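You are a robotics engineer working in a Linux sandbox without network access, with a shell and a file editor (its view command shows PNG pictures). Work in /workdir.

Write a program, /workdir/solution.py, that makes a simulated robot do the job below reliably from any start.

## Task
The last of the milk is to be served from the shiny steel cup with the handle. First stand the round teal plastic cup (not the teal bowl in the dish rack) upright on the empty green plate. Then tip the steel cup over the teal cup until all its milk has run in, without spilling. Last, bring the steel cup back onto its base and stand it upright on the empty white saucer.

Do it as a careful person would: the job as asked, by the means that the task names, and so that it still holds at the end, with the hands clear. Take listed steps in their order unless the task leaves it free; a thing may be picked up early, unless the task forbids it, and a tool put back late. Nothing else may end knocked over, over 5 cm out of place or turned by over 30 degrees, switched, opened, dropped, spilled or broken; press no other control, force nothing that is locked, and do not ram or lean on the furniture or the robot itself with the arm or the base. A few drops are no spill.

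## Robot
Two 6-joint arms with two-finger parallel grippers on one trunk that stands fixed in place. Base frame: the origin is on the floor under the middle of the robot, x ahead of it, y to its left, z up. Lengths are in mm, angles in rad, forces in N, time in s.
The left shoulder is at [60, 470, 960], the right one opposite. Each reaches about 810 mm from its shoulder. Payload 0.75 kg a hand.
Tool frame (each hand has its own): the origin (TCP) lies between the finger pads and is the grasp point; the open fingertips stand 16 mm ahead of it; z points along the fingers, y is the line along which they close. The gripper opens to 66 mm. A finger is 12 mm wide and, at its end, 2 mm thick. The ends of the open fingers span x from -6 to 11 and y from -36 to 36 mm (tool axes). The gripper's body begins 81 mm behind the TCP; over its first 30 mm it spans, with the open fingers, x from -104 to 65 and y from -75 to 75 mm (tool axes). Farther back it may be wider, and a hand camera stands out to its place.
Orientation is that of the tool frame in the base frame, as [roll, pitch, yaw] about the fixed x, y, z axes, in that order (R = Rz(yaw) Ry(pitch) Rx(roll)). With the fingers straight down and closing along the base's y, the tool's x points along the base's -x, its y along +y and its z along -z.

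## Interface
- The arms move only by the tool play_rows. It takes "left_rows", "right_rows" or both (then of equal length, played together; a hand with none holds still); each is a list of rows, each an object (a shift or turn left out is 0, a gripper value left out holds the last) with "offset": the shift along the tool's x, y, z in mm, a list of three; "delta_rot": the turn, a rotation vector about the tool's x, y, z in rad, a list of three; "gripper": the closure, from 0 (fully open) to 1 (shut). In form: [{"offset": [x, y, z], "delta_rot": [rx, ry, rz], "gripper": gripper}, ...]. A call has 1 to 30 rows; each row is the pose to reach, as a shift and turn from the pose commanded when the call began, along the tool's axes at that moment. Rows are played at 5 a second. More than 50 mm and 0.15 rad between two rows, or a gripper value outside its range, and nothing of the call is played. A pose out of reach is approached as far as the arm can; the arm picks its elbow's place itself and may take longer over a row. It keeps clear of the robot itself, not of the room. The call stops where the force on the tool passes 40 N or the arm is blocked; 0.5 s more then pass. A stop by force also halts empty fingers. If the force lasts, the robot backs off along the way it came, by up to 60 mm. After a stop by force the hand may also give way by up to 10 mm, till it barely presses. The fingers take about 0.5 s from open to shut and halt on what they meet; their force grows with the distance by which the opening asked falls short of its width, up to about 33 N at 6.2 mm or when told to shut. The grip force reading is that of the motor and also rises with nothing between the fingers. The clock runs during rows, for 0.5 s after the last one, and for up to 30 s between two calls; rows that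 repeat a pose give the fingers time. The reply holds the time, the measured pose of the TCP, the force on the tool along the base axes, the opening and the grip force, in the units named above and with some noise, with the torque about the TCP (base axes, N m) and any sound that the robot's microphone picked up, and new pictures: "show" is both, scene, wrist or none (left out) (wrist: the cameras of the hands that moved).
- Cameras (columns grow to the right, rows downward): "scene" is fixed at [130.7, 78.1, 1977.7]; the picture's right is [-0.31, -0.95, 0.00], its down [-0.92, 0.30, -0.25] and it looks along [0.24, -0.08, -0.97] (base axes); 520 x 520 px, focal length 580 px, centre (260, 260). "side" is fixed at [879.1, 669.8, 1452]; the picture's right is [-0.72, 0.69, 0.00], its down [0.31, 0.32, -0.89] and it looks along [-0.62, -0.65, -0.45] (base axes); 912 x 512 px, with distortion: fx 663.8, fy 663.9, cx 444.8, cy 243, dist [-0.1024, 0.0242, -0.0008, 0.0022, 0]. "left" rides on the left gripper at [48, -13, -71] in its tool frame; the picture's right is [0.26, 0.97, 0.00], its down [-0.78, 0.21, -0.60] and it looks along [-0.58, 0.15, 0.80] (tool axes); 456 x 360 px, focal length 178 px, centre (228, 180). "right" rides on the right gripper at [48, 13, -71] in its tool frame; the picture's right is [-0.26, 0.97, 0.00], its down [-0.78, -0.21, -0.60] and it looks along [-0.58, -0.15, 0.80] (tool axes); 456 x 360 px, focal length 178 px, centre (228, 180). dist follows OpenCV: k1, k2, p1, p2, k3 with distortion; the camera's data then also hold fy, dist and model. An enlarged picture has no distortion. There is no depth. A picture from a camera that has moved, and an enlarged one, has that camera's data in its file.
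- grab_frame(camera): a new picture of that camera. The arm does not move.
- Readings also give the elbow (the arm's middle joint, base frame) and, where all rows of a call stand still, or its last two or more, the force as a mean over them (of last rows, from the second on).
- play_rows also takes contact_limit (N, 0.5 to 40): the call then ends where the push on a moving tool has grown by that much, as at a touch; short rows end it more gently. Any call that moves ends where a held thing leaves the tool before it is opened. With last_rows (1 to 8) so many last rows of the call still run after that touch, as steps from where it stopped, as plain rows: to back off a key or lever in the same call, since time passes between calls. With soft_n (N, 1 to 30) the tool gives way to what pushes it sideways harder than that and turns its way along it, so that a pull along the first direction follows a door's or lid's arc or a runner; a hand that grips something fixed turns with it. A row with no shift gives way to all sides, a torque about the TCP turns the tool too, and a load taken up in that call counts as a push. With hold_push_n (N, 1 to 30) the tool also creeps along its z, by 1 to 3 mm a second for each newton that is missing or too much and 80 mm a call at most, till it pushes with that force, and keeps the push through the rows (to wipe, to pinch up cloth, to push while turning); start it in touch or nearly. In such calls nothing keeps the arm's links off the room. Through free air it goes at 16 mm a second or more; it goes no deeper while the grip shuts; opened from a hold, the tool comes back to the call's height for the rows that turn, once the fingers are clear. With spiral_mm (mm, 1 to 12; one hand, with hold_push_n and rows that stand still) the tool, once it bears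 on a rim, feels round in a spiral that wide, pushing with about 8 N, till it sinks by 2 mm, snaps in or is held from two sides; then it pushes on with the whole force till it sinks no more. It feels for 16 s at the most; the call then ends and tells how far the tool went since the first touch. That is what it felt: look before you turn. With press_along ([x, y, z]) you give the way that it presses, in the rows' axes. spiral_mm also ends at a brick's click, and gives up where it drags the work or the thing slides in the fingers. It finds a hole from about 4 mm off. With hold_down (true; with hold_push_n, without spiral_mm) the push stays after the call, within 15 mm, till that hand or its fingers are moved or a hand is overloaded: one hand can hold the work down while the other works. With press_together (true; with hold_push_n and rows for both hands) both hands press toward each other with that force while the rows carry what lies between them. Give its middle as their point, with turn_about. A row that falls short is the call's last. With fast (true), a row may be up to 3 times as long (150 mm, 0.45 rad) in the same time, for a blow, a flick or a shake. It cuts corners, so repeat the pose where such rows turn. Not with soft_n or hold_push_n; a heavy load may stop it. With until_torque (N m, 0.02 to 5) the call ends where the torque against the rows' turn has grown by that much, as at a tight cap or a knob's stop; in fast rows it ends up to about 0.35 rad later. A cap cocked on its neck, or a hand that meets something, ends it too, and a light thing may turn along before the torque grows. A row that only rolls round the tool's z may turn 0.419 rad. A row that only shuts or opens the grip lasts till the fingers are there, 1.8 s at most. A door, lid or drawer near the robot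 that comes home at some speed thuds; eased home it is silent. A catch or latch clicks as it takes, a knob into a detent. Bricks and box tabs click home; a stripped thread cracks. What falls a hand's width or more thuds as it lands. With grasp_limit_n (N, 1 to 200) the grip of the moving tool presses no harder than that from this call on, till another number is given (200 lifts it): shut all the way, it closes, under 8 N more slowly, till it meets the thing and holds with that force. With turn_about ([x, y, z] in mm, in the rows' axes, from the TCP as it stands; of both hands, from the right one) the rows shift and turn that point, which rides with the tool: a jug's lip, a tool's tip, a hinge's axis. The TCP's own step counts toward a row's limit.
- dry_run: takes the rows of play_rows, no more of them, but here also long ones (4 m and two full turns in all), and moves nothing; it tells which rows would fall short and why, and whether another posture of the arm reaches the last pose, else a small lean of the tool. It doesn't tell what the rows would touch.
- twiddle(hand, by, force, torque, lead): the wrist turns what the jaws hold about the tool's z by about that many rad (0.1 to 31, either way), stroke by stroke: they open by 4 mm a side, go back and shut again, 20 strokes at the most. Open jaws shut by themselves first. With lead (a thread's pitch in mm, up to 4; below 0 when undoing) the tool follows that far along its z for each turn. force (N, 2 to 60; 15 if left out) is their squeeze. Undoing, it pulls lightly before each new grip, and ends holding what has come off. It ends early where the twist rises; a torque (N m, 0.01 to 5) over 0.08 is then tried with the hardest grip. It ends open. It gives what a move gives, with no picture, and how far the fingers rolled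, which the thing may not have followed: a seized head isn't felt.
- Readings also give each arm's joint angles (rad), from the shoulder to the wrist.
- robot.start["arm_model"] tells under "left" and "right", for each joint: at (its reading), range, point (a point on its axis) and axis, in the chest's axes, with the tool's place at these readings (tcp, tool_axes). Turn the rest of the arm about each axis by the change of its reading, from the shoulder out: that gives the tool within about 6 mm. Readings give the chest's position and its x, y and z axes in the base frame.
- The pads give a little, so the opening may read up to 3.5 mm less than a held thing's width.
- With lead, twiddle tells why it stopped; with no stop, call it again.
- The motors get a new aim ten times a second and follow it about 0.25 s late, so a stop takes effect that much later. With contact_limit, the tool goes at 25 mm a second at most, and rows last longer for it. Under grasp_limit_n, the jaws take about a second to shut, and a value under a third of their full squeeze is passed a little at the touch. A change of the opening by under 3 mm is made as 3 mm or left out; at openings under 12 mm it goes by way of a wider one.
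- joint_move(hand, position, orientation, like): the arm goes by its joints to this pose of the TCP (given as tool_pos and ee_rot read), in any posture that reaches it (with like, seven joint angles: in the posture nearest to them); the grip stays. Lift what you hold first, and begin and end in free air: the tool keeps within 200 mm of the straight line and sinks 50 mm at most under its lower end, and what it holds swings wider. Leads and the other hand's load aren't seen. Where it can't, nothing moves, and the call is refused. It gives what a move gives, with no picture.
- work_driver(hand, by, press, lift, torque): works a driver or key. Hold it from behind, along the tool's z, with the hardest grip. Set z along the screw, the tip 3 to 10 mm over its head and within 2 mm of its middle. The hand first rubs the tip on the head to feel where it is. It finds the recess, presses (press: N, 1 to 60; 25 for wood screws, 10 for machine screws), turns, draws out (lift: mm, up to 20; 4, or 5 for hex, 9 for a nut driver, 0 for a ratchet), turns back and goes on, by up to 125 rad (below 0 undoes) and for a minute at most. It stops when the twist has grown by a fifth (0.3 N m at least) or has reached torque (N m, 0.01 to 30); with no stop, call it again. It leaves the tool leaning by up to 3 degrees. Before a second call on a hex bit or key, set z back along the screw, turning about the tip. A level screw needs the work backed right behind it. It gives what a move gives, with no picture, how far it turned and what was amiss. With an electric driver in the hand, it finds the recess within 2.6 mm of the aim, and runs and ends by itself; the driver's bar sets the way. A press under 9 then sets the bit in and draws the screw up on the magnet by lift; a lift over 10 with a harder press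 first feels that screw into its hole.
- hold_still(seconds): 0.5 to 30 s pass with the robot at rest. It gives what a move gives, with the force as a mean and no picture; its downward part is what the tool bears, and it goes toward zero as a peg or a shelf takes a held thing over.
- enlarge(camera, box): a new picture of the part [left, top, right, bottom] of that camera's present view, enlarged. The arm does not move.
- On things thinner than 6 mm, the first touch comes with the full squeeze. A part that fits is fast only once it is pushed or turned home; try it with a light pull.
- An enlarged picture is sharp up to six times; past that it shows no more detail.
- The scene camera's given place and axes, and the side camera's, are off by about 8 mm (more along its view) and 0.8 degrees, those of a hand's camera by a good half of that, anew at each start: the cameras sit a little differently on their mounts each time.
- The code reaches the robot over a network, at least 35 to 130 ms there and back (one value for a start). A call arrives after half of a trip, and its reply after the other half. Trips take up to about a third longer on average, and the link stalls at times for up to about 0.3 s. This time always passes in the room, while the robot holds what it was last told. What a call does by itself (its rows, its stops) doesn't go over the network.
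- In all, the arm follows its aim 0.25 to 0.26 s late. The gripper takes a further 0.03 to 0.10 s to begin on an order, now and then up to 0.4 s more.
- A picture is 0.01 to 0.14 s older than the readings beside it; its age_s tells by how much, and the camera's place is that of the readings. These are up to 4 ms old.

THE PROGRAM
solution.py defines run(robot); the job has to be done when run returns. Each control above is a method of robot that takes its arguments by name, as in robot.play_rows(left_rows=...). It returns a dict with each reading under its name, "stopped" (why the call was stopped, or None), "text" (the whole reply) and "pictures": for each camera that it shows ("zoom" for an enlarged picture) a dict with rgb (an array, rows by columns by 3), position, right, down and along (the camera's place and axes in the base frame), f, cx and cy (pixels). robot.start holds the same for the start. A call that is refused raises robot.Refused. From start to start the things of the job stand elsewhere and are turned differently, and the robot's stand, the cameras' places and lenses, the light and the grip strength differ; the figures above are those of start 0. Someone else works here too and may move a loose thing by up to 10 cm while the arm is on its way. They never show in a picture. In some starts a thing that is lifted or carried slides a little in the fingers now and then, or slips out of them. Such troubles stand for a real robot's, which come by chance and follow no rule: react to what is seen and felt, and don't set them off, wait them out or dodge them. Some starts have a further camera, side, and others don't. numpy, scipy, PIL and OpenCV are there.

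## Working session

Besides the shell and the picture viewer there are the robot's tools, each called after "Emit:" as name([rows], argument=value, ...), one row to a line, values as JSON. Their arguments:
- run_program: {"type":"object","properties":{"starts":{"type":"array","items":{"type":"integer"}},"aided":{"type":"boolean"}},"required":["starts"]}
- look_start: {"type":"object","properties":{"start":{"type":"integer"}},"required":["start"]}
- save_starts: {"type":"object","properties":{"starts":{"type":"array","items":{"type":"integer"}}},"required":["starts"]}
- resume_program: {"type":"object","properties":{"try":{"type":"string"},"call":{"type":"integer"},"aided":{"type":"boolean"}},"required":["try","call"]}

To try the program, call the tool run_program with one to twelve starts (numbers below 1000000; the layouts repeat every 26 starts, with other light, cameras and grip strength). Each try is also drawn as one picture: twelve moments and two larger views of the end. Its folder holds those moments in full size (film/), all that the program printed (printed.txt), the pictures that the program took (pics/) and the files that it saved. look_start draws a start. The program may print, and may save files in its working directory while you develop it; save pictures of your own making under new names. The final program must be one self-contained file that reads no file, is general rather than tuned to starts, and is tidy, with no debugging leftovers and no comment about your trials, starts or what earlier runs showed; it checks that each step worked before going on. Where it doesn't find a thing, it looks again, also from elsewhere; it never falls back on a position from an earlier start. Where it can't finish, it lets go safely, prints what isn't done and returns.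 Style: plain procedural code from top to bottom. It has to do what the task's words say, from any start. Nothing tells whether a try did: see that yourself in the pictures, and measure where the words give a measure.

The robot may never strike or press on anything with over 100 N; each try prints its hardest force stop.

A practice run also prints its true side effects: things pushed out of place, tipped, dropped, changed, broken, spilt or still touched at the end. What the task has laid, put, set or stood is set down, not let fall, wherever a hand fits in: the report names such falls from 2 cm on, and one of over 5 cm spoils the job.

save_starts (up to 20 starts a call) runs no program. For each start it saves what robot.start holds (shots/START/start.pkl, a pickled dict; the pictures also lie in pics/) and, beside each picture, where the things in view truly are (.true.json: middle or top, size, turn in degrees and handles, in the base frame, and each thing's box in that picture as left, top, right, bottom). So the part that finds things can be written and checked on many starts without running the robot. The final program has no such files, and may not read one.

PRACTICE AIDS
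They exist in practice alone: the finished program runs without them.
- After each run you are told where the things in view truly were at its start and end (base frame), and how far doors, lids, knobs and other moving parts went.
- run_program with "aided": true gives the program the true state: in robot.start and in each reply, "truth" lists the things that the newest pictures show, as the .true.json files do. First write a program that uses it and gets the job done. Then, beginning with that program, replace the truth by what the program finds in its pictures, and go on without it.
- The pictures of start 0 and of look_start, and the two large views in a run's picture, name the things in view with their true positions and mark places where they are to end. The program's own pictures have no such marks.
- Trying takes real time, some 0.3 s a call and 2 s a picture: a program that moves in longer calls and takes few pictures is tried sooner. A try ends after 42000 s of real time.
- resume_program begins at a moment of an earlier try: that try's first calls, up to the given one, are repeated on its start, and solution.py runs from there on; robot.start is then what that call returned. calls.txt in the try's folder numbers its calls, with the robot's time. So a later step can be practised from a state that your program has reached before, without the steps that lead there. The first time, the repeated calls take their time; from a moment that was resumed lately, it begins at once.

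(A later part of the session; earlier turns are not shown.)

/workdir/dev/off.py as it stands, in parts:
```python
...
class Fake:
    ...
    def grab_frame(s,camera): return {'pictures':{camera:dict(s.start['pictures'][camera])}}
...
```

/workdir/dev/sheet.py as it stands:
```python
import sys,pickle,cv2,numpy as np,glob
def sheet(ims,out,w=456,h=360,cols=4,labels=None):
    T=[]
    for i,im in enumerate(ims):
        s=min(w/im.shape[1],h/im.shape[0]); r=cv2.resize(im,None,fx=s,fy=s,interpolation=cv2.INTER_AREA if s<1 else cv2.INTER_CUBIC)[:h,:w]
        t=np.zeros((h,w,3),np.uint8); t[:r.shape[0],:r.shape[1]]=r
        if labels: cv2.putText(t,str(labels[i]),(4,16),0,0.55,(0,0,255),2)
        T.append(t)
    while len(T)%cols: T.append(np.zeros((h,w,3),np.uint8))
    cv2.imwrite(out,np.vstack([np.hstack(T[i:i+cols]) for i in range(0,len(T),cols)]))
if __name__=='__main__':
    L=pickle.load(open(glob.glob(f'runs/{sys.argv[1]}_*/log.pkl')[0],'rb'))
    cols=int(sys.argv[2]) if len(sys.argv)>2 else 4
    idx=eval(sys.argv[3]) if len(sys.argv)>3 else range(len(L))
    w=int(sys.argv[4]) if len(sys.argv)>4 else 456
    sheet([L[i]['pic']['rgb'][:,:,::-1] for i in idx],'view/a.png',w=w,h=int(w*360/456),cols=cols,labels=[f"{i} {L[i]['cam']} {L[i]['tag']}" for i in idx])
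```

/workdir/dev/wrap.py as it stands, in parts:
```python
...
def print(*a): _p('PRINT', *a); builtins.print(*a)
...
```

View /workdir/view/a.png

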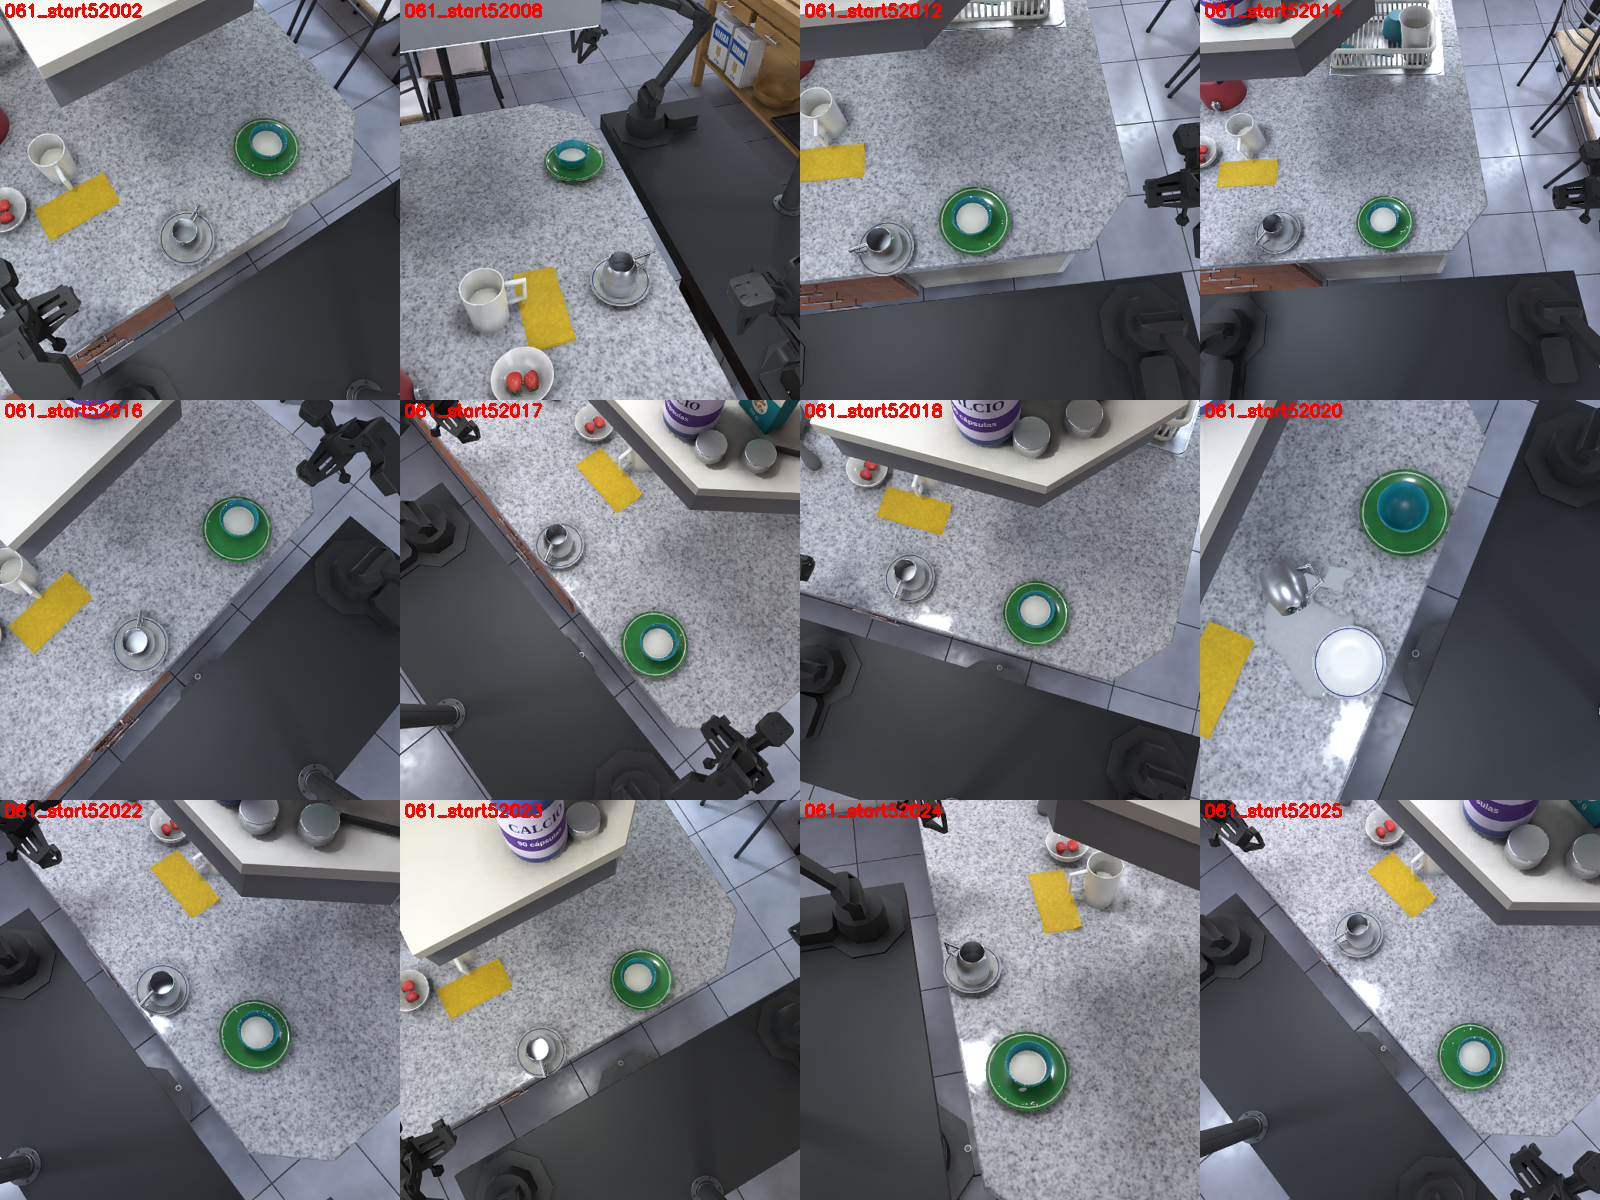

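View /workdir/runs/061_start52008/film.png

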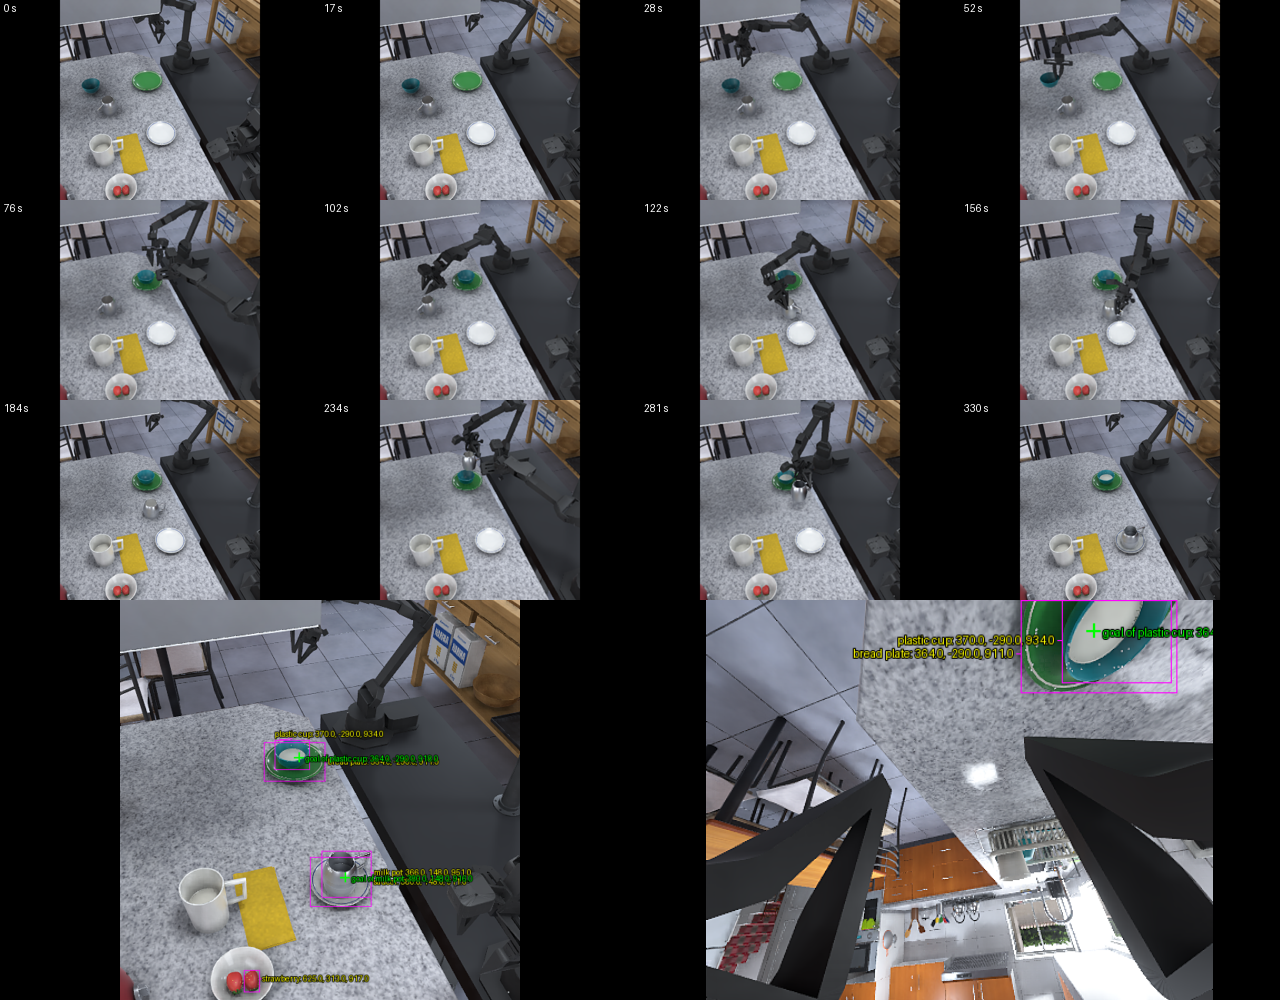

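```bash
cd /workdir && export OMP_NUM_THREADS=1 PYTHONPATH=$PYTHONPATH:dev && cat dev/pp.py; grep -v play_rows runs/061_start52008/calls.txt | awk '$2>100 && $2<200' | tr '\n' ';'; ls runs/061_start52008/pics | grep png | tr '\n' ' '; ls runs/061_start52008/film
```

```text
import sys, glob, cv2
from sheet import sheet
d=glob.glob(f'runs/*{sys.argv[1]}')[-1]; lo,hi=int(sys.argv[2]),int(sys.argv[3])
fs=[f for f in sorted(glob.glob(d+'/pics/*.png')) if lo<=int(f.split('/')[-1][:3])<=hi]
w=int(sys.argv[5]) if len(sys.argv)>5 else 300
sheet([cv2.imread(f) for f in fs],'view/a.png',w=w,h=int(w*0.82),cols=int(sys.argv[4]) if len(sys.argv)>4 else 5,labels=[f.split('/')[-1][:-4] for f in fs])
70 103.5 s enlarge;72 104.8 s enlarge;88 136.5 s enlarge;89 136.8 s enlarge;90 137.2 s enlarge;91 137.5 s enlarge;93 143.3 s enlarge;95 148.3 s enlarge;98 152.0 s enlarge;99 152.4 s enlarge;100 152.8 s enlarge;123 183.5 s enlarge;124 183.9 s enlarge;125 184.3 s grab_frame;126 185.0 s enlarge;127 185.4 s enlarge;128 185.7 s enlarge;130 190.7 s enlarge;132 196.4 s enlarge;134 198.4 s enlarge;000_left.png 000_right.png 000_scene.png 000_side.png 002_zoom.png 004_zoom.png 007_zoom.png 009_zoom.png 010_scene.png 011_zoom.png 013_zoom.png 016_zoom.png 017_scene.png 018_zoom.png 019_scene.png 020_zoom.png 021_scene.png 022_zoom.png 023_zoom.png 024_zoom.png 025_zoom.png 028_zoom.png 030_zoom.png 034_zoom.png 051_zoom.png 052_zoom.png 056_zoom.png 057_zoom.png 068_zoom.png 072_zoom.png 073_zoom.png 074_zoom.png 076_zoom.png 079_zoom.png 081_zoom.png 085_zoom.png 087_zoom.png 107_zoom.png 108_zoom.png 109_zoom.png 111_zoom.png 113_zoom.png 116_zoom.png 119_zoom.png 120_zoom.png 121_zoom.png 148_zoom.png 149_zoom.png 150_scene.png 151_zoom.png 152_zoom.png 153_zoom.png 155_zoom.png 158_zoom.png 160_zoom.png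 163_zoom.png 165_zoom.png 185_zoom.png 186_zoom.png 188_zoom.png 189_zoom.png 192_zoom.png 193_zoom.png 197_zoom.png 198_zoom.png 201_zoom.png 202_zoom.png 204_zoom.png 205_zoom.png 207_zoom.png 208_zoom.png 222_zoom.png 223_zoom.png 227_zoom.png 228_zoom.png 246_zoom.png 250_zoom.png 251_zoom.png 252_zoom.png 253_zoom.png 254_zoom.png 00_0s.png
01_17s.png
02_28s.png
03_52s.png
04_76s.png
05_102s.png
06_122s.png
07_156s.png
08_184s.png
09_234s.png
10_281s.png
11_330s.png
```

```bash
cd /workdir && export OMP_NUM_THREADS=1 PYTHONPATH=$PYTHONPATH:dev && python3 - <<'E'
import cv2
from sheet import sheet
d='runs/061_start52008/'
ims=[];lab=[]
for f in ('06_122s','07_156s','08_184s'):
    im=cv2.imread(d+'film/'+f+'.png'); H,W=im.shape[:2]; ims.append(im[int(H*.3):int(H*.9),int(W*.2):int(W*.8)]); lab.append(f)
for f in ('108_zoom','111_zoom','113_zoom','116_zoom','119_zoom','120_zoom','121_zoom','149_zoom','150_scene'):
    ims.append(cv2.imread(d+'pics/'+f+'.png')); lab.append(f)
sheet(ims,'view/a.png',w=360,h=320,cols=4,labels=lab)
E
sed -n 84,131p runs/061_start52008/calls.txt | tr '\n' ';'
```

```text
84 127.3 s play_rows;85 130.3 s play_rows;86 131.4 s play_rows;87 136.4 s play_rows;88 136.5 s enlarge;89 136.8 s enlarge;90 137.2 s enlarge;91 137.5 s enlarge;92 143.3 s play_rows;93 143.3 s enlarge;94 148.3 s play_rows;95 148.3 s enlarge;96 150.3 s play_rows;97 151.9 s play_rows;98 152.0 s enlarge;99 152.4 s enlarge;100 152.8 s enlarge;101 154.8 s play_rows;102 156.1 s play_rows;103 157.3 s play_rows;104 158.9 s play_rows;105 160.1 s play_rows;106 161.2 s play_rows;107 165.2 s play_rows;108 166.0 s play_rows;109 166.8 s play_rows;110 167.6 s play_rows;111 168.4 s play_rows;112 169.1 s play_rows;113 170.3 s play_rows;114 171.3 s play_rows;115 172.2 s play_rows;116 173.2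 s play_rows;117 174.2 s play_rows;118 175.7 s play_rows;119 176.9 s play_rows;120 178.5 s play_rows;121 179.8 s play_rows;122 183.4 s play_rows;123 183.5 s enlarge;124 183.9 s enlarge;125 184.3 s grab_frame;126 185.0 s enlarge;127 185.4 s enlarge;128 185.7 s enlarge;129 190.6 s play_rows;130 190.7 s enlarge;131 196.3 s play_rows;
```

View /workdir/view/a.png

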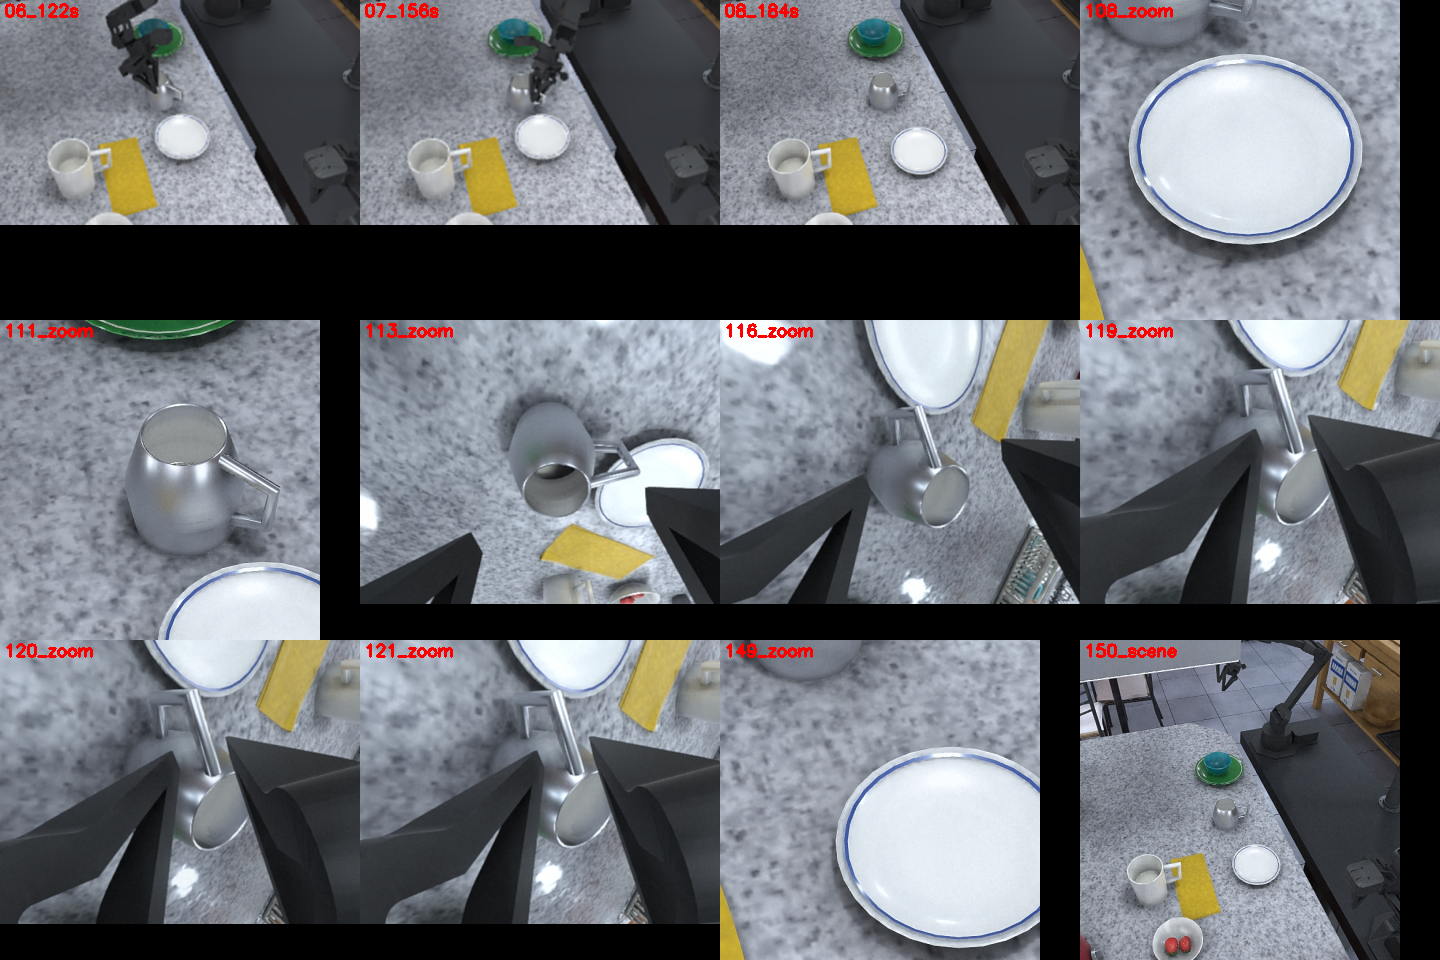

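```bash
cd /workdir && cat > solution.py <<'E'
def run(robot):
    r = robot.grab_frame(camera="scene")
    t = r["truth"]
    t = t["things"] if isinstance(t, dict) else t
    print([(x["name"], x["centre"], x["yaw"]) for x in t if x["name"] in ("saucer", "milk pot")], r["right_tool_pos"])
E
```

```text
(no output)
```

Emit:
resume_program(try="061_start52008", call=106, aided=true)

```text
start 52008: the program crashed; ended at 161 s after 1 calls; force stops 0; side effects: milk pot is still touched; picture: runs/069_start52008/film.png
truly, at the start (base frame, mm): plastic cup middle [682.0, -318.0, 925.0], turned 34.0 degrees; bread plate middle [364.0, -290.0, 911.0], turned 15.0 degrees; milk pot middle [628.0, -122.0, 942.0], turned -144.0 degrees; saucer middle [406.0, 96.0, 911.0], turned -107.0 degrees; pestle middle [620.0, 480.0, 970.0], turned -90.0 degrees; dried chilli middle [560.0, 630.0, 906.0], turned -90.0 degrees; dried chilli middle [595.0, 629.0, 904.0], turned -80.0 degrees
truly, at the end (base frame, mm): plastic cup middle [370.0, -290.0, 934.0], turned 62.0 degrees; bread plate middle [364.0, -290.0, 911.0], turned 15.0 degrees; milk pot middle [406.0, -28.0, 943.0], turned -50.0 degrees; saucer middle [380.0, 148.0, 911.0], turned -109.0 degrees; wiping cloth middle [564.0, 150.0, 901.0], its own corners [[516.0, 251.0, 901.0], [514.0, 52.0, 901.0], [519.0, 50.0, 903.0], [517.0, 249.0, 904.0]], 53% lying open; milk jug middle [657.0, 140.0, 960.0], turned 0.0 degrees; pestle middle [620.0, 480.0, 970.0], turned -90.0 degrees; dried chilli middle [560.0, 630.0, 906.0], turned -90.0 degrees; strawberry middle [625.0, 313.0, 917.0], turned -91.0 degrees; fruit dish middle [640.0, 310.0, 921.0], turned -90.0 degrees; strawberry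 middle [657.0, 310.0, 920.0], turned -90.0 degrees; dried chilli middle [595.0, 629.0, 904.0], turned -80.0 degrees
Traceback (most recent call last):
  File "solution.py", line 5, in run
    print([(x["name"], x["centre"], x["yaw"]) for x in t if x["name"] in ("saucer", "milk pot")], r["right_tool_pos"])
                                                                                                  ~^^^^^^^^^^^^^^^^^^
KeyError: 'right_tool_pos'
```

Emit:
resume_program(try="061_start52008", call=107, aided=true)

```text
start 52008: the program crashed; ended at 165 s after 1 calls; force stops 0; side effects: milk pot is still touched; picture: runs/070_start52008/film.png
truly, at the start (base frame, mm): plastic cup middle [682.0, -318.0, 925.0], turned 34.0 degrees; bread plate middle [364.0, -290.0, 911.0], turned 15.0 degrees; milk pot middle [628.0, -122.0, 942.0], turned -144.0 degrees; saucer middle [406.0, 96.0, 911.0], turned -107.0 degrees; pestle middle [620.0, 480.0, 970.0], turned -90.0 degrees; dried chilli middle [560.0, 630.0, 906.0], turned -90.0 degrees; dried chilli middle [595.0, 629.0, 904.0], turned -80.0 degrees
truly, at the end (base frame, mm): plastic cup middle [370.0, -290.0, 934.0], turned 62.0 degrees; bread plate middle [364.0, -290.0, 911.0], turned 15.0 degrees; milk pot middle [396.0, -41.0, 943.0], turned -17.0 degrees; saucer middle [380.0, 148.0, 911.0], turned -109.0 degrees; wiping cloth middle [564.0, 150.0, 901.0], its own corners [[516.0, 251.0, 901.0], [514.0, 52.0, 901.0], [519.0, 50.0, 903.0], [517.0, 249.0, 904.0]], 53% lying open; milk jug middle [657.0, 140.0, 960.0], turned 0.0 degrees; pestle middle [620.0, 480.0, 970.0], turned -90.0 degrees; dried chilli middle [560.0, 630.0, 906.0], turned -90.0 degrees;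 dried chilli middle [595.0, 629.0, 904.0], turned -80.0 degrees; strawberry middle [625.0, 313.0, 917.0], turned -91.0 degrees; fruit dish middle [640.0, 310.0, 921.0], turned -90.0 degrees; strawberry middle [657.0, 310.0, 920.0], turned -90.0 degrees
Traceback (most recent call last):
  File "solution.py", line 5, in run
    print([(x["name"], x["centre"], x["yaw"]) for x in t if x["name"] in ("saucer", "milk pot")], r["right_tool_pos"])
                                                                                                  ~^^^^^^^^^^^^^^^^^^
KeyError: 'right_tool_pos'
```

```bash
cd /workdir && cp dev/prog_c11.py solution.py && md5sum solution.py
```

```text
f4d9e4af5b74f7959d947c1ffe2a637d  solution.py
```

```bash
cd /workdir && cmp solution.py dev/prog_c11.py && echo same && python3 -c "
print([(s, s%26) for s in (7001,7102,7203,7304,7405,7506,7607,7708,7809,7910,8011,8112)])"
```

```text
same
[(7001, 7), (7102, 4), (7203, 1), (7304, 24), (7405, 21), (7506, 18), (7607, 15), (7708, 12), (7809, 9), (7910, 6), (8011, 3), (8112, 0)]
```

Emit:
run_program(starts=[7001,7102,7203,7304,7405,7506,7607,7708,7809,7910,8011,8112])

```text
start 7001: the program ran to its end; ended at 334 s after 218 calls; force stops 0; side effects: none; picture: runs/071_start7001/film.png
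truly, at the start (base frame, mm): plastic cup middle [652.0, -313.0, 925.0], turned -113.0 degrees; bread plate middle [364.0, -283.0, 911.0], turned 165.0 degrees; milk pot middle [600.0, -149.0, 942.0], turned -127.0 degrees; saucer middle [349.0, 81.0, 911.0], turned 39.0 degrees; pestle middle [620.0, 480.0, 970.0], turned -90.0 degrees; dried chilli middle [560.0, 630.0, 906.0], turned -90.0 degrees; dried chilli middle [595.0, 629.0, 904.0], turned -80.0 degrees
truly, at the end (base frame, mm): plastic cup middle [367.0, -287.0, 934.0], turned -105.0 degrees; bread plate middle [364.0, -283.0, 911.0], turned 165.0 degrees; milk pot middle [336.0, 83.0, 951.0], turned 9.0 degrees; saucer middle [349.0, 81.0, 911.0], turned 39.0 degrees; pestle middle [620.0, 480.0, 970.0], turned -90.0 degrees; dried chilli middle [560.0, 630.0, 906.0], turned -90.0 degrees; dried chilli middle [595.0, 629.0, 904.0], turned -80.0 degrees; strawberry middle [625.0, 313.0, 917.0], turned -91.0 degrees; fruit dish middle [640.0, 310.0, 921.0], turned -90.0 degrees
Done: the milk is in the teal cup on the green plate, and the steel cup stands on the saucer.

start 7102: the program ran to its end; ended at 243 s after 162 calls; force stops 0; side effects: none; picture: runs/071_start7102/film.png
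truly, at the start (base frame, mm): plastic cup middle [612.0, -278.0, 925.0], turned 14.0 degrees; bread plate middle [378.0, -281.0, 911.0], turned 88.0 degrees; milk pot middle [568.0, -36.0, 942.0], turned 22.0 degrees; saucer middle [417.0, 153.0, 911.0], turned -23.0 degrees; pestle middle [620.0, 580.0, 970.0], turned -90.0 degrees; strawberry middle [625.0, 414.0, 917.0], turned -91.0 degrees; fruit dish middle [640.0, 410.0, 921.0], turned -90.0 degrees; wiping cloth middle [564.0, 250.0, 901.0], its own corners [[516.0, 351.0, 901.0], [514.0, 153.0, 901.0], [519.0, 150.0, 903.0], [517.0, 349.0, 904.0]], 53% lying open
truly, at the end (base frame, mm): plastic cup middle [380.0, -274.0, 934.0], turned 38.0 degrees; bread plate middle [378.0, -281.0, 911.0], turned 88.0 degrees; milk pot middle [401.0, 154.0, 951.0], turned 20.0 degrees; saucer middle [417.0, 153.0, 911.0], turned -23.0 degrees; pestle middle [620.0, 580.0, 970.0], turned -90.0 degrees; strawberry middle [625.0, 414.0, 917.0], turned -91.0 degrees; fruit dish middle [640.0, 410.0, 921.0], turned -90.0 degrees; wiping cloth middle [564.0, 250.0, 901.0], its own corners [[516.0, 351.0, 901.0], [514.0, 153.0, 901.0], [519.0, 150.0, 903.0], [517.0, 349.0, 904.0]], 53% lying open; strawberry middle [657.0, 410.0, 920.0], turned -90.0 degrees
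truly, parts that move: blender dial turns from 0 (shut) to 120 (open) degrees: 0 at the start, 0 to 0 on the way, 0 at the end
Done: the milk is in the teal cup on the green plate, and the steel cup stands on the saucer.

start 7203: the program ran to its end; ended at 1187 s after 873 calls; force stops 0; side effects: milk pot tipped; spilled 64 ml or g; something was spilt; picture: runs/071_start7203/film.png
truly, at the start (base frame, mm): plastic cup middle [590.0, -70.0, 925.0], turned -72.0 degrees; bread plate middle [372.0, -92.0, 911.0], turned -61.0 degrees; milk pot middle [584.0, 68.0, 942.0], turned 167.0 degrees; saucer middle [377.0, 281.0, 911.0], turned 7.0 degrees; wiping cloth middle [564.0, 350.0, 901.0], its own corners [[516.0, 451.0, 901.0], [514.0, 253.0, 901.0], [519.0, 250.0, 903.0], [517.0, 449.0, 904.0]], 53% lying open; strawberry middle [625.0, 514.0, 917.0], turned -91.0 degrees; fruit dish middle [640.0, 510.0, 921.0], turned -90.0 degrees; strawberry middle [657.0, 510.0, 920.0], turned -90.0 degrees; pestle middle [620.0, 680.0, 970.0], turned -90.0 degrees; milk jug middle [657.0, 340.0, 960.0], turned 0.0 degrees
truly, at the end (base frame, mm): plastic cup middle [376.0, -93.0, 934.0], turned -56.0 degrees; bread plate middle [372.0, -92.0, 911.0], turned -61.0 degrees; milk pot middle [439.0, 129.0, 953.0], turned 41.0 degrees; saucer middle [377.0, 281.0, 911.0], turned 7.0 degrees; wiping cloth middle [564.0, 350.0, 901.0], its own corners [[516.0, 451.0, 901.0], [514.0, 253.0, 901.0], [519.0, 250.0, 903.0], [517.0, 449.0, 904.0]], 53% lying open; strawberry middle [625.0, 514.0, 917.0], turned -91.0 degrees; fruit dish middle [640.0, 510.0, 921.0], turned -90.0 degrees; strawberry middle [657.0, 510.0, 920.0], turned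 -90.0 degrees; pestle middle [620.0, 680.0, 970.0], turned -90.0 degrees; milk jug middle [657.0, 340.0, 960.0], turned 0.0 degrees
truly, parts that move: cutlery unit top drawer slides from 0 (shut) to 576 (open) mm: 0 at the start, 0 to 0 on the way, 0 at the end; blender dial turns from 0 (shut) to 120 (open) degrees: 0 at the start, 0 to 0 on the way, 0 at the end
Trying again, because the steel cup has slid in the fingers
Trying again, because the steel cup is not to be seen standing on the counter
Trying again, because the steel cup is not to be seen standing on the counter
Trying again, because the steel cup is not to be seen standing on the counter
Trying again, because the steel cup is not where it was
Trying again, because the steel cup is not to be seen standing on the counter
Trying again, because the steel cup is not to be seen standing on the counter
Trying again, because the steel cup is not to be seen standing on the counter
Trying again, because the steel cup is not where it was
Trying again, because the steel cup is not to be seen standing on the counter
Trying again, because the steel cup is not where it was
Trying again, because the steel cup is not where it was
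Trying again, because the steel cup is not to be seen standing on the counter
Not done: the milk is not poured; the steel cup does not stand on the saucer

start 7304: the program ran to its end; ended at 287 s after 190 calls; force stops 0; side effects: none; picture: runs/071_start7304/film.png
truly, at the start (base frame, mm): plastic cup middle [597.0, -23.0, 925.0], turned 28.0 degrees; bread plate middle [386.0, -52.0, 911.0], turned -101.0 degrees; milk pot middle [585.0, 190.0, 942.0], turned -161.0 degrees; saucer middle [315.0, 226.0, 911.0], turned -23.0 degrees
truly, at the end (base frame, mm): plastic cup middle [388.0, -53.0, 934.0], turned 47.0 degrees; bread plate middle [386.0, -52.0, 911.0], turned -101.0 degrees; milk pot middle [306.0, 234.0, 951.0], turned -52.0 degrees; saucer middle [315.0, 226.0, 911.0], turned -23.0 degrees; wiping cloth middle [564.0, 400.0, 901.0], its own corners [[516.0, 501.0, 901.0], [514.0, 303.0, 901.0], [519.0, 300.0, 903.0], [517.0, 499.0, 904.0]], 53% lying open; fruit dish middle [640.0, 560.0, 921.0], turned -90.0 degrees; milk jug middle [657.0, 390.0, 960.0], turned 0.0 degrees
truly, parts that move: cutlery unit top drawer slides from 0 (shut) to 576 (open) mm: 0 at the start, 0 to 0 on the way, 0 at the end
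Done: the milk is in the teal cup on the green plate, and the steel cup stands on the saucer.

start 7405: the program ran to its end; ended at 371 s after 250 calls; force stops 0; side effects: none; picture: runs/071_start7405/film.png
truly, at the start (base frame, mm): plastic cup middle [570.0, -224.0, 925.0], turned 50.0 degrees; bread plate middle [344.0, -278.0, 911.0], turned -51.0 degrees; milk pot middle [559.0, -52.0, 942.0], turned -143.0 degrees; saucer middle [327.0, 196.0, 911.0], turned -17.0 degrees; pestle middle [620.0, 580.0, 970.0], turned -90.0 degrees; strawberry middle [625.0, 414.0, 917.0], turned -91.0 degrees; fruit dish middle [640.0, 410.0, 921.0], turned -90.0 degrees
truly, at the end (base frame, mm): plastic cup middle [348.0, -282.0, 934.0], turned 61.0 degrees; bread plate middle [344.0, -278.0, 911.0], turned -51.0 degrees; milk pot middle [334.0, 182.0, 951.0], turned 117.0 degrees; saucer middle [327.0, 196.0, 911.0], turned -17.0 degrees; pestle middle [620.0, 580.0, 970.0], turned -90.0 degrees; strawberry middle [625.0, 414.0, 917.0], turned -91.0 degrees; fruit dish middle [640.0, 410.0, 921.0], turned -90.0 degrees; wiping cloth middle [564.0, 250.0, 901.0], its own corners [[516.0, 351.0, 901.0], [514.0, 153.0, 901.0], [519.0, 150.0, 903.0], [517.0, 349.0, 904.0]], 53% lying open; strawberry middle [657.0, 410.0, 920.0], turned -90.0 degrees; dried chilli middle [560.0, 730.0, 906.0], turned -90.0 degrees
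Trying again, because the right arm does not reach the white saucer
Done: the milk is in the teal cup on the green plate, and the steel cup stands on the saucer.

start 7506: the program ran to its end; ended at 296 s after 191 calls; force stops 0; side effects: none; picture: runs/071_start7506/film.png
truly, at the start (base frame, mm): plastic cup middle [597.0, -234.0, 925.0], turned -13.0 degrees; bread plate middle [371.0, -68.0, 911.0], turned -12.0 degrees; milk pot middle [607.0, 130.0, 942.0], turned 41.0 degrees; saucer middle [368.0, 294.0, 911.0], turned 12.0 degrees; wiping cloth middle [564.0, 350.0, 901.0], its own corners [[516.0, 451.0, 901.0], [514.0, 253.0, 901.0], [519.0, 250.0, 903.0], [517.0, 449.0, 904.0]], 53% lying open; strawberry middle [625.0, 514.0, 917.0], turned -91.0 degrees; fruit dish middle [640.0, 510.0, 921.0], turned -90.0 degrees; pestle middle [620.0, 680.0, 970.0], turned -90.0 degrees
truly, at the end (base frame, mm): plastic cup middle [375.0, -68.0, 934.0], turned 23.0 degrees; bread plate middle [371.0, -68.0, 911.0], turned -12.0 degrees; milk pot middle [350.0, 287.0, 951.0], turned -11.0 degrees; saucer middle [368.0, 293.0, 911.0], turned 14.0 degrees; wiping cloth middle [564.0, 350.0, 901.0], its own corners [[516.0, 451.0, 901.0], [514.0, 253.0, 901.0], [519.0, 250.0, 903.0], [517.0, 449.0, 904.0]], 53% lying open; strawberry middle [625.0, 514.0, 917.0], turned -91.0 degrees; fruit dish middle [640.0, 510.0, 921.0], turned -90.0 degrees; strawberry middle [657.0, 510.0, 920.0], turned -90.0 degrees; pestle middle [620.0, 680.0, 970.0], turned -90.0 degrees; milk jug middle [657.0, 340.0, 960.0], turned 0.0 degrees
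truly, parts that move: blender dial turns from 0 (shut) to 120 (open) degrees: 0 at the start, 0 to 0 on the way, 0 at the end
Trying again, because the teal cup does not stand as it did
Done: the milk is in the teal cup on the green plate, and the steel cup stands on the saucer.

start 7607: the program ran to its end; ended at 230 s after 149 calls; force stops 0; side effects: none; picture: runs/071_start7607/film.png
truly, at the start (base frame, mm): plastic cup middle [615.0, -86.0, 925.0], turned 89.0 degrees; bread plate middle [343.0, -60.0, 911.0], turned -5.0 degrees; milk pot middle [533.0, 119.0, 942.0], turned -3.0 degrees; saucer middle [323.0, 237.0, 911.0], turned -94.0 degrees
truly, at the end (base frame, mm): plastic cup middle [344.0, -58.0, 934.0], turned 122.0 degrees; bread plate middle [343.0, -60.0, 911.0], turned -5.0 degrees; milk pot middle [311.0, 244.0, 951.0], turned -45.0 degrees; saucer middle [323.0, 237.0, 911.0], turned -94.0 degrees; wiping cloth middle [564.0, 350.0, 901.0], its own corners [[516.0, 451.0, 901.0], [514.0, 253.0, 901.0], [519.0, 250.0, 903.0], [517.0, 449.0, 904.0]], 53% lying open; pestle middle [620.0, 680.0, 970.0], turned -90.0 degrees; milk jug middle [657.0, 340.0, 960.0], turned 0.0 degrees
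Done: the milk is in the teal cup on the green plate, and the steel cup stands on the saucer.

start 7708: the program ran to its end; ended at 339 s after 223 calls; force stops 0; side effects: none; picture: runs/071_start7708/film.png
truly, at the start (base frame, mm): plastic cup middle [598.0, -138.0, 925.0], turned -163.0 degrees; bread plate middle [354.0, -82.0, 911.0], turned 108.0 degrees; milk pot middle [513.0, 103.0, 942.0], turned 162.0 degrees; saucer middle [307.0, 143.0, 911.0], turned -10.0 degrees
truly, at the end (base frame, mm): plastic cup middle [357.0, -79.0, 934.0], turned -137.0 degrees; bread plate middle [354.0, -82.0, 911.0], turned 108.0 degrees; milk pot middle [296.0, 150.0, 951.0], turned -61.0 degrees; saucer middle [307.0, 143.0, 911.0], turned -9.0 degrees; wiping cloth middle [564.0, 300.0, 901.0], its own corners [[516.0, 401.0, 901.0], [514.0, 202.0, 901.0], [519.0, 200.0, 903.0], [517.0, 399.0, 904.0]], 53% lying open; strawberry middle [625.0, 463.0, 917.0], turned -91.0 degrees; pestle middle [620.0, 630.0, 970.0], turned -90.0 degrees; fruit dish middle [640.0, 460.0, 921.0], turned -90.0 degrees; strawberry middle [657.0, 460.0, 920.0], turned -90.0 degrees
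truly, parts that move: cutlery unit top drawer slides from 0 (shut) to 576 (open) mm: 0 at the start, 0 to 0 on the way, 0 at the end; blender dial turns from 0 (shut) to 120 (open) degrees: 0 at the start, 0 to 0 on the way, 0 at the end
Done: the milk is in the teal cup on the green plate, and the steel cup stands on the saucer.

start 7809: the program ran to its end; ended at 273 s after 177 calls; force stops 0; side effects: none; picture: runs/071_start7809/film.png
truly, at the start (base frame, mm): plastic cup middle [674.0, -377.0, 925.0], turned 57.0 degrees; bread plate middle [343.0, -263.0, 911.0], turned 175.0 degrees; milk pot middle [598.0, -198.0, 942.0], turned -15.0 degrees; saucer middle [329.0, 49.0, 911.0], turned 17.0 degrees; pestle middle [620.0, 480.0, 970.0], turned -90.0 degrees; dried chilli middle [560.0, 630.0, 906.0], turned -90.0 degrees; balm tin middle [445.0, -184.0, 1589.0], turned -90.0 degrees; balm tin middle [485.0, -233.0, 1589.0], turned -90.0 degrees; dried chilli middle [595.0, 629.0, 904.0], turned -80.0 degrees
truly, at the end (base frame, mm): plastic cup middle [350.0, -263.0, 934.0], turned 92.0 degrees; bread plate middle [343.0, -263.0, 911.0], turned 175.0 degrees; milk pot middle [313.0, 50.0, 951.0], turned 16.0 degrees; saucer middle [329.0, 49.0, 911.0], turned 17.0 degrees; pestle middle [620.0, 480.0, 970.0], turned -90.0 degrees; strawberry middle [625.0, 313.0, 917.0], turned -91.0 degrees
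truly, parts that move: blender dial turns from 0 (shut) to 120 (open) degrees: 0 at the start, 0 to 0 on the way, 0 at the end
Done: the milk is in the teal cup on the green plate, and the steel cup stands on the saucer.

start 7910: the program ran to its end; ended at 230 s after 149 calls; force stops 0; side effects: none; picture: runs/071_start7910/film.png
truly, at the start (base frame, mm): plastic cup middle [614.0, -17.0, 925.0], turned 148.0 degrees; bread plate middle [348.0, -22.0, 911.0], turned 73.0 degrees; milk pot middle [519.0, 192.0, 942.0], turned -91.0 degrees; saucer middle [322.0, 193.0, 911.0], turned -108.0 degrees; balm tin middle [445.0, 116.0, 1589.0], turned -90.0 degrees
truly, at the end (base frame, mm): plastic cup middle [344.0, -18.0, 934.0], turned -161.0 degrees; bread plate middle [348.0, -22.0, 911.0], turned 73.0 degrees; milk pot middle [317.0, 203.0, 951.0], turned -66.0 degrees; saucer middle [322.0, 193.0, 911.0], turned -108.0 degrees; wiping cloth middle [564.0, 450.0, 901.0], its own corners [[516.0, 551.0, 901.0], [514.0, 353.0, 901.0], [519.0, 350.0, 903.0], [517.0, 549.0, 904.0]], 53% lying open; milk jug middle [657.0, 440.0, 960.0], turned 0.0 degrees; fruit dish middle [640.0, 610.0, 921.0], turned -90.0 degrees
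Done: the milk is in the teal cup on the green plate, and the steel cup stands on the saucer.

start 8011: the program ran to its end; ended at 291 s after 192 calls; force stops 0; side effects: none; picture: runs/071_start8011/film.png
truly, at the start (base frame, mm): plastic cup middle [664.0, -324.0, 925.0], turned -130.0 degrees; bread plate middle [353.0, -323.0, 911.0], turned 126.0 degrees; milk pot middle [606.0, -157.0, 942.0], turned -61.0 degrees; saucer middle [410.0, 61.0, 911.0], turned -174.0 degrees; pestle middle [620.0, 480.0, 970.0], turned -90.0 degrees; dried chilli middle [560.0, 630.0, 906.0], turned -90.0 degrees; balm tin middle [445.0, -184.0, 1589.0], turned -90.0 degrees; dried chilli middle [595.0, 629.0, 904.0], turned -80.0 degrees; balm tin middle [485.0, -233.0, 1589.0], turned -90.0 degrees
truly, at the end (base frame, mm): plastic cup middle [358.0, -330.0, 934.0], turned -124.0 degrees; bread plate middle [353.0, -323.0, 911.0], turned 126.0 degrees; milk pot middle [394.0, 67.0, 951.0], turned -2.0 degrees; saucer middle [410.0, 61.0, 911.0], turned -174.0 degrees; pestle middle [620.0, 480.0, 970.0], turned -90.0 degrees; dried chilli middle [560.0, 630.0, 906.0], turned -90.0 degrees; dried chilli middle [595.0, 629.0, 904.0], turned -80.0 degrees; strawberry middle [625.0, 314.0, 917.0], turned -91.0 degrees; fruit dish middle [640.0, 310.0, 921.0], turned -90.0 degrees
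truly, parts that move: blender dial turns from 0 (shut) to 120 (open) degrees: 0 at the start, 0 to 0 on the way, 0 at the end
Done: the milk is in the teal cup on the green plate, and the steel cup stands on the saucer.

start 8112: the program ran to its end; ended at 312 s after 201 calls; force stops 0; side effects: none; picture: runs/071_start8112/film.png
truly, at the start (base frame, mm): plastic cup middle [509.0, -271.0, 925.0], turned 111.0 degrees; bread plate middle [345.0, -33.0, 911.0], turned 155.0 degrees; milk pot middle [567.0, 137.0, 942.0], turned -159.0 degrees; saucer middle [391.0, 285.0, 911.0], turned -105.0 degrees; wiping cloth middle [564.0, 350.0, 901.0], its own corners [[516.0, 451.0, 901.0], [514.0, 253.0, 901.0], [519.0, 250.0, 903.0], [517.0, 449.0, 904.0]], 53% lying open; strawberry middle [625.0, 514.0, 917.0], turned -91.0 degrees; fruit dish middle [640.0, 510.0, 921.0], turned -90.0 degrees; strawberry middle [657.0, 510.0, 920.0], turned -90.0 degrees; pestle middle [620.0, 680.0, 970.0], turned -90.0 degrees; milk jug middle [657.0, 340.0, 960.0], turned 0.0 degrees
truly, at the end (base frame, mm): plastic cup middle [351.0, -34.0, 934.0], turned 156.0 degrees; bread plate middle [345.0, -33.0, 911.0], turned 155.0 degrees; milk pot middle [382.0, 294.0, 951.0], turned -46.0 degrees; saucer middle [391.0, 285.0, 911.0], turned -105.0 degrees; wiping cloth middle [564.0, 350.0, 901.0], its own corners [[516.0, 451.0, 901.0], [514.0, 253.0, 901.0], [519.0, 250.0, 903.0], [517.0, 449.0, 904.0]], 53% lying open; strawberry middle [625.0, 514.0, 917.0], turned -91.0 degrees; fruit dish middle [640.0, 510.0, 921.0], turned -90.0 degrees; strawberry middle [657.0, 510.0, 920.0], turned -90.0 degrees; pestle middle [620.0, 680.0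, 970.0], turned -90.0 degrees; milk jug middle [657.0, 340.0, 960.0], turned 0.0 degrees
truly, parts that move: blender dial turns from 0 (shut) to 120 (open) degrees: 0 at the start, 0 to 0 on the way, 0 at the end; cutlery unit top drawer slides from 0 (shut) to 576 (open) mm: 0 at the start, 0 to 0 on the way, 0 at the end
Done: the milk is in the teal cup on the green plate, and the steel cup stands on the saucer.
```

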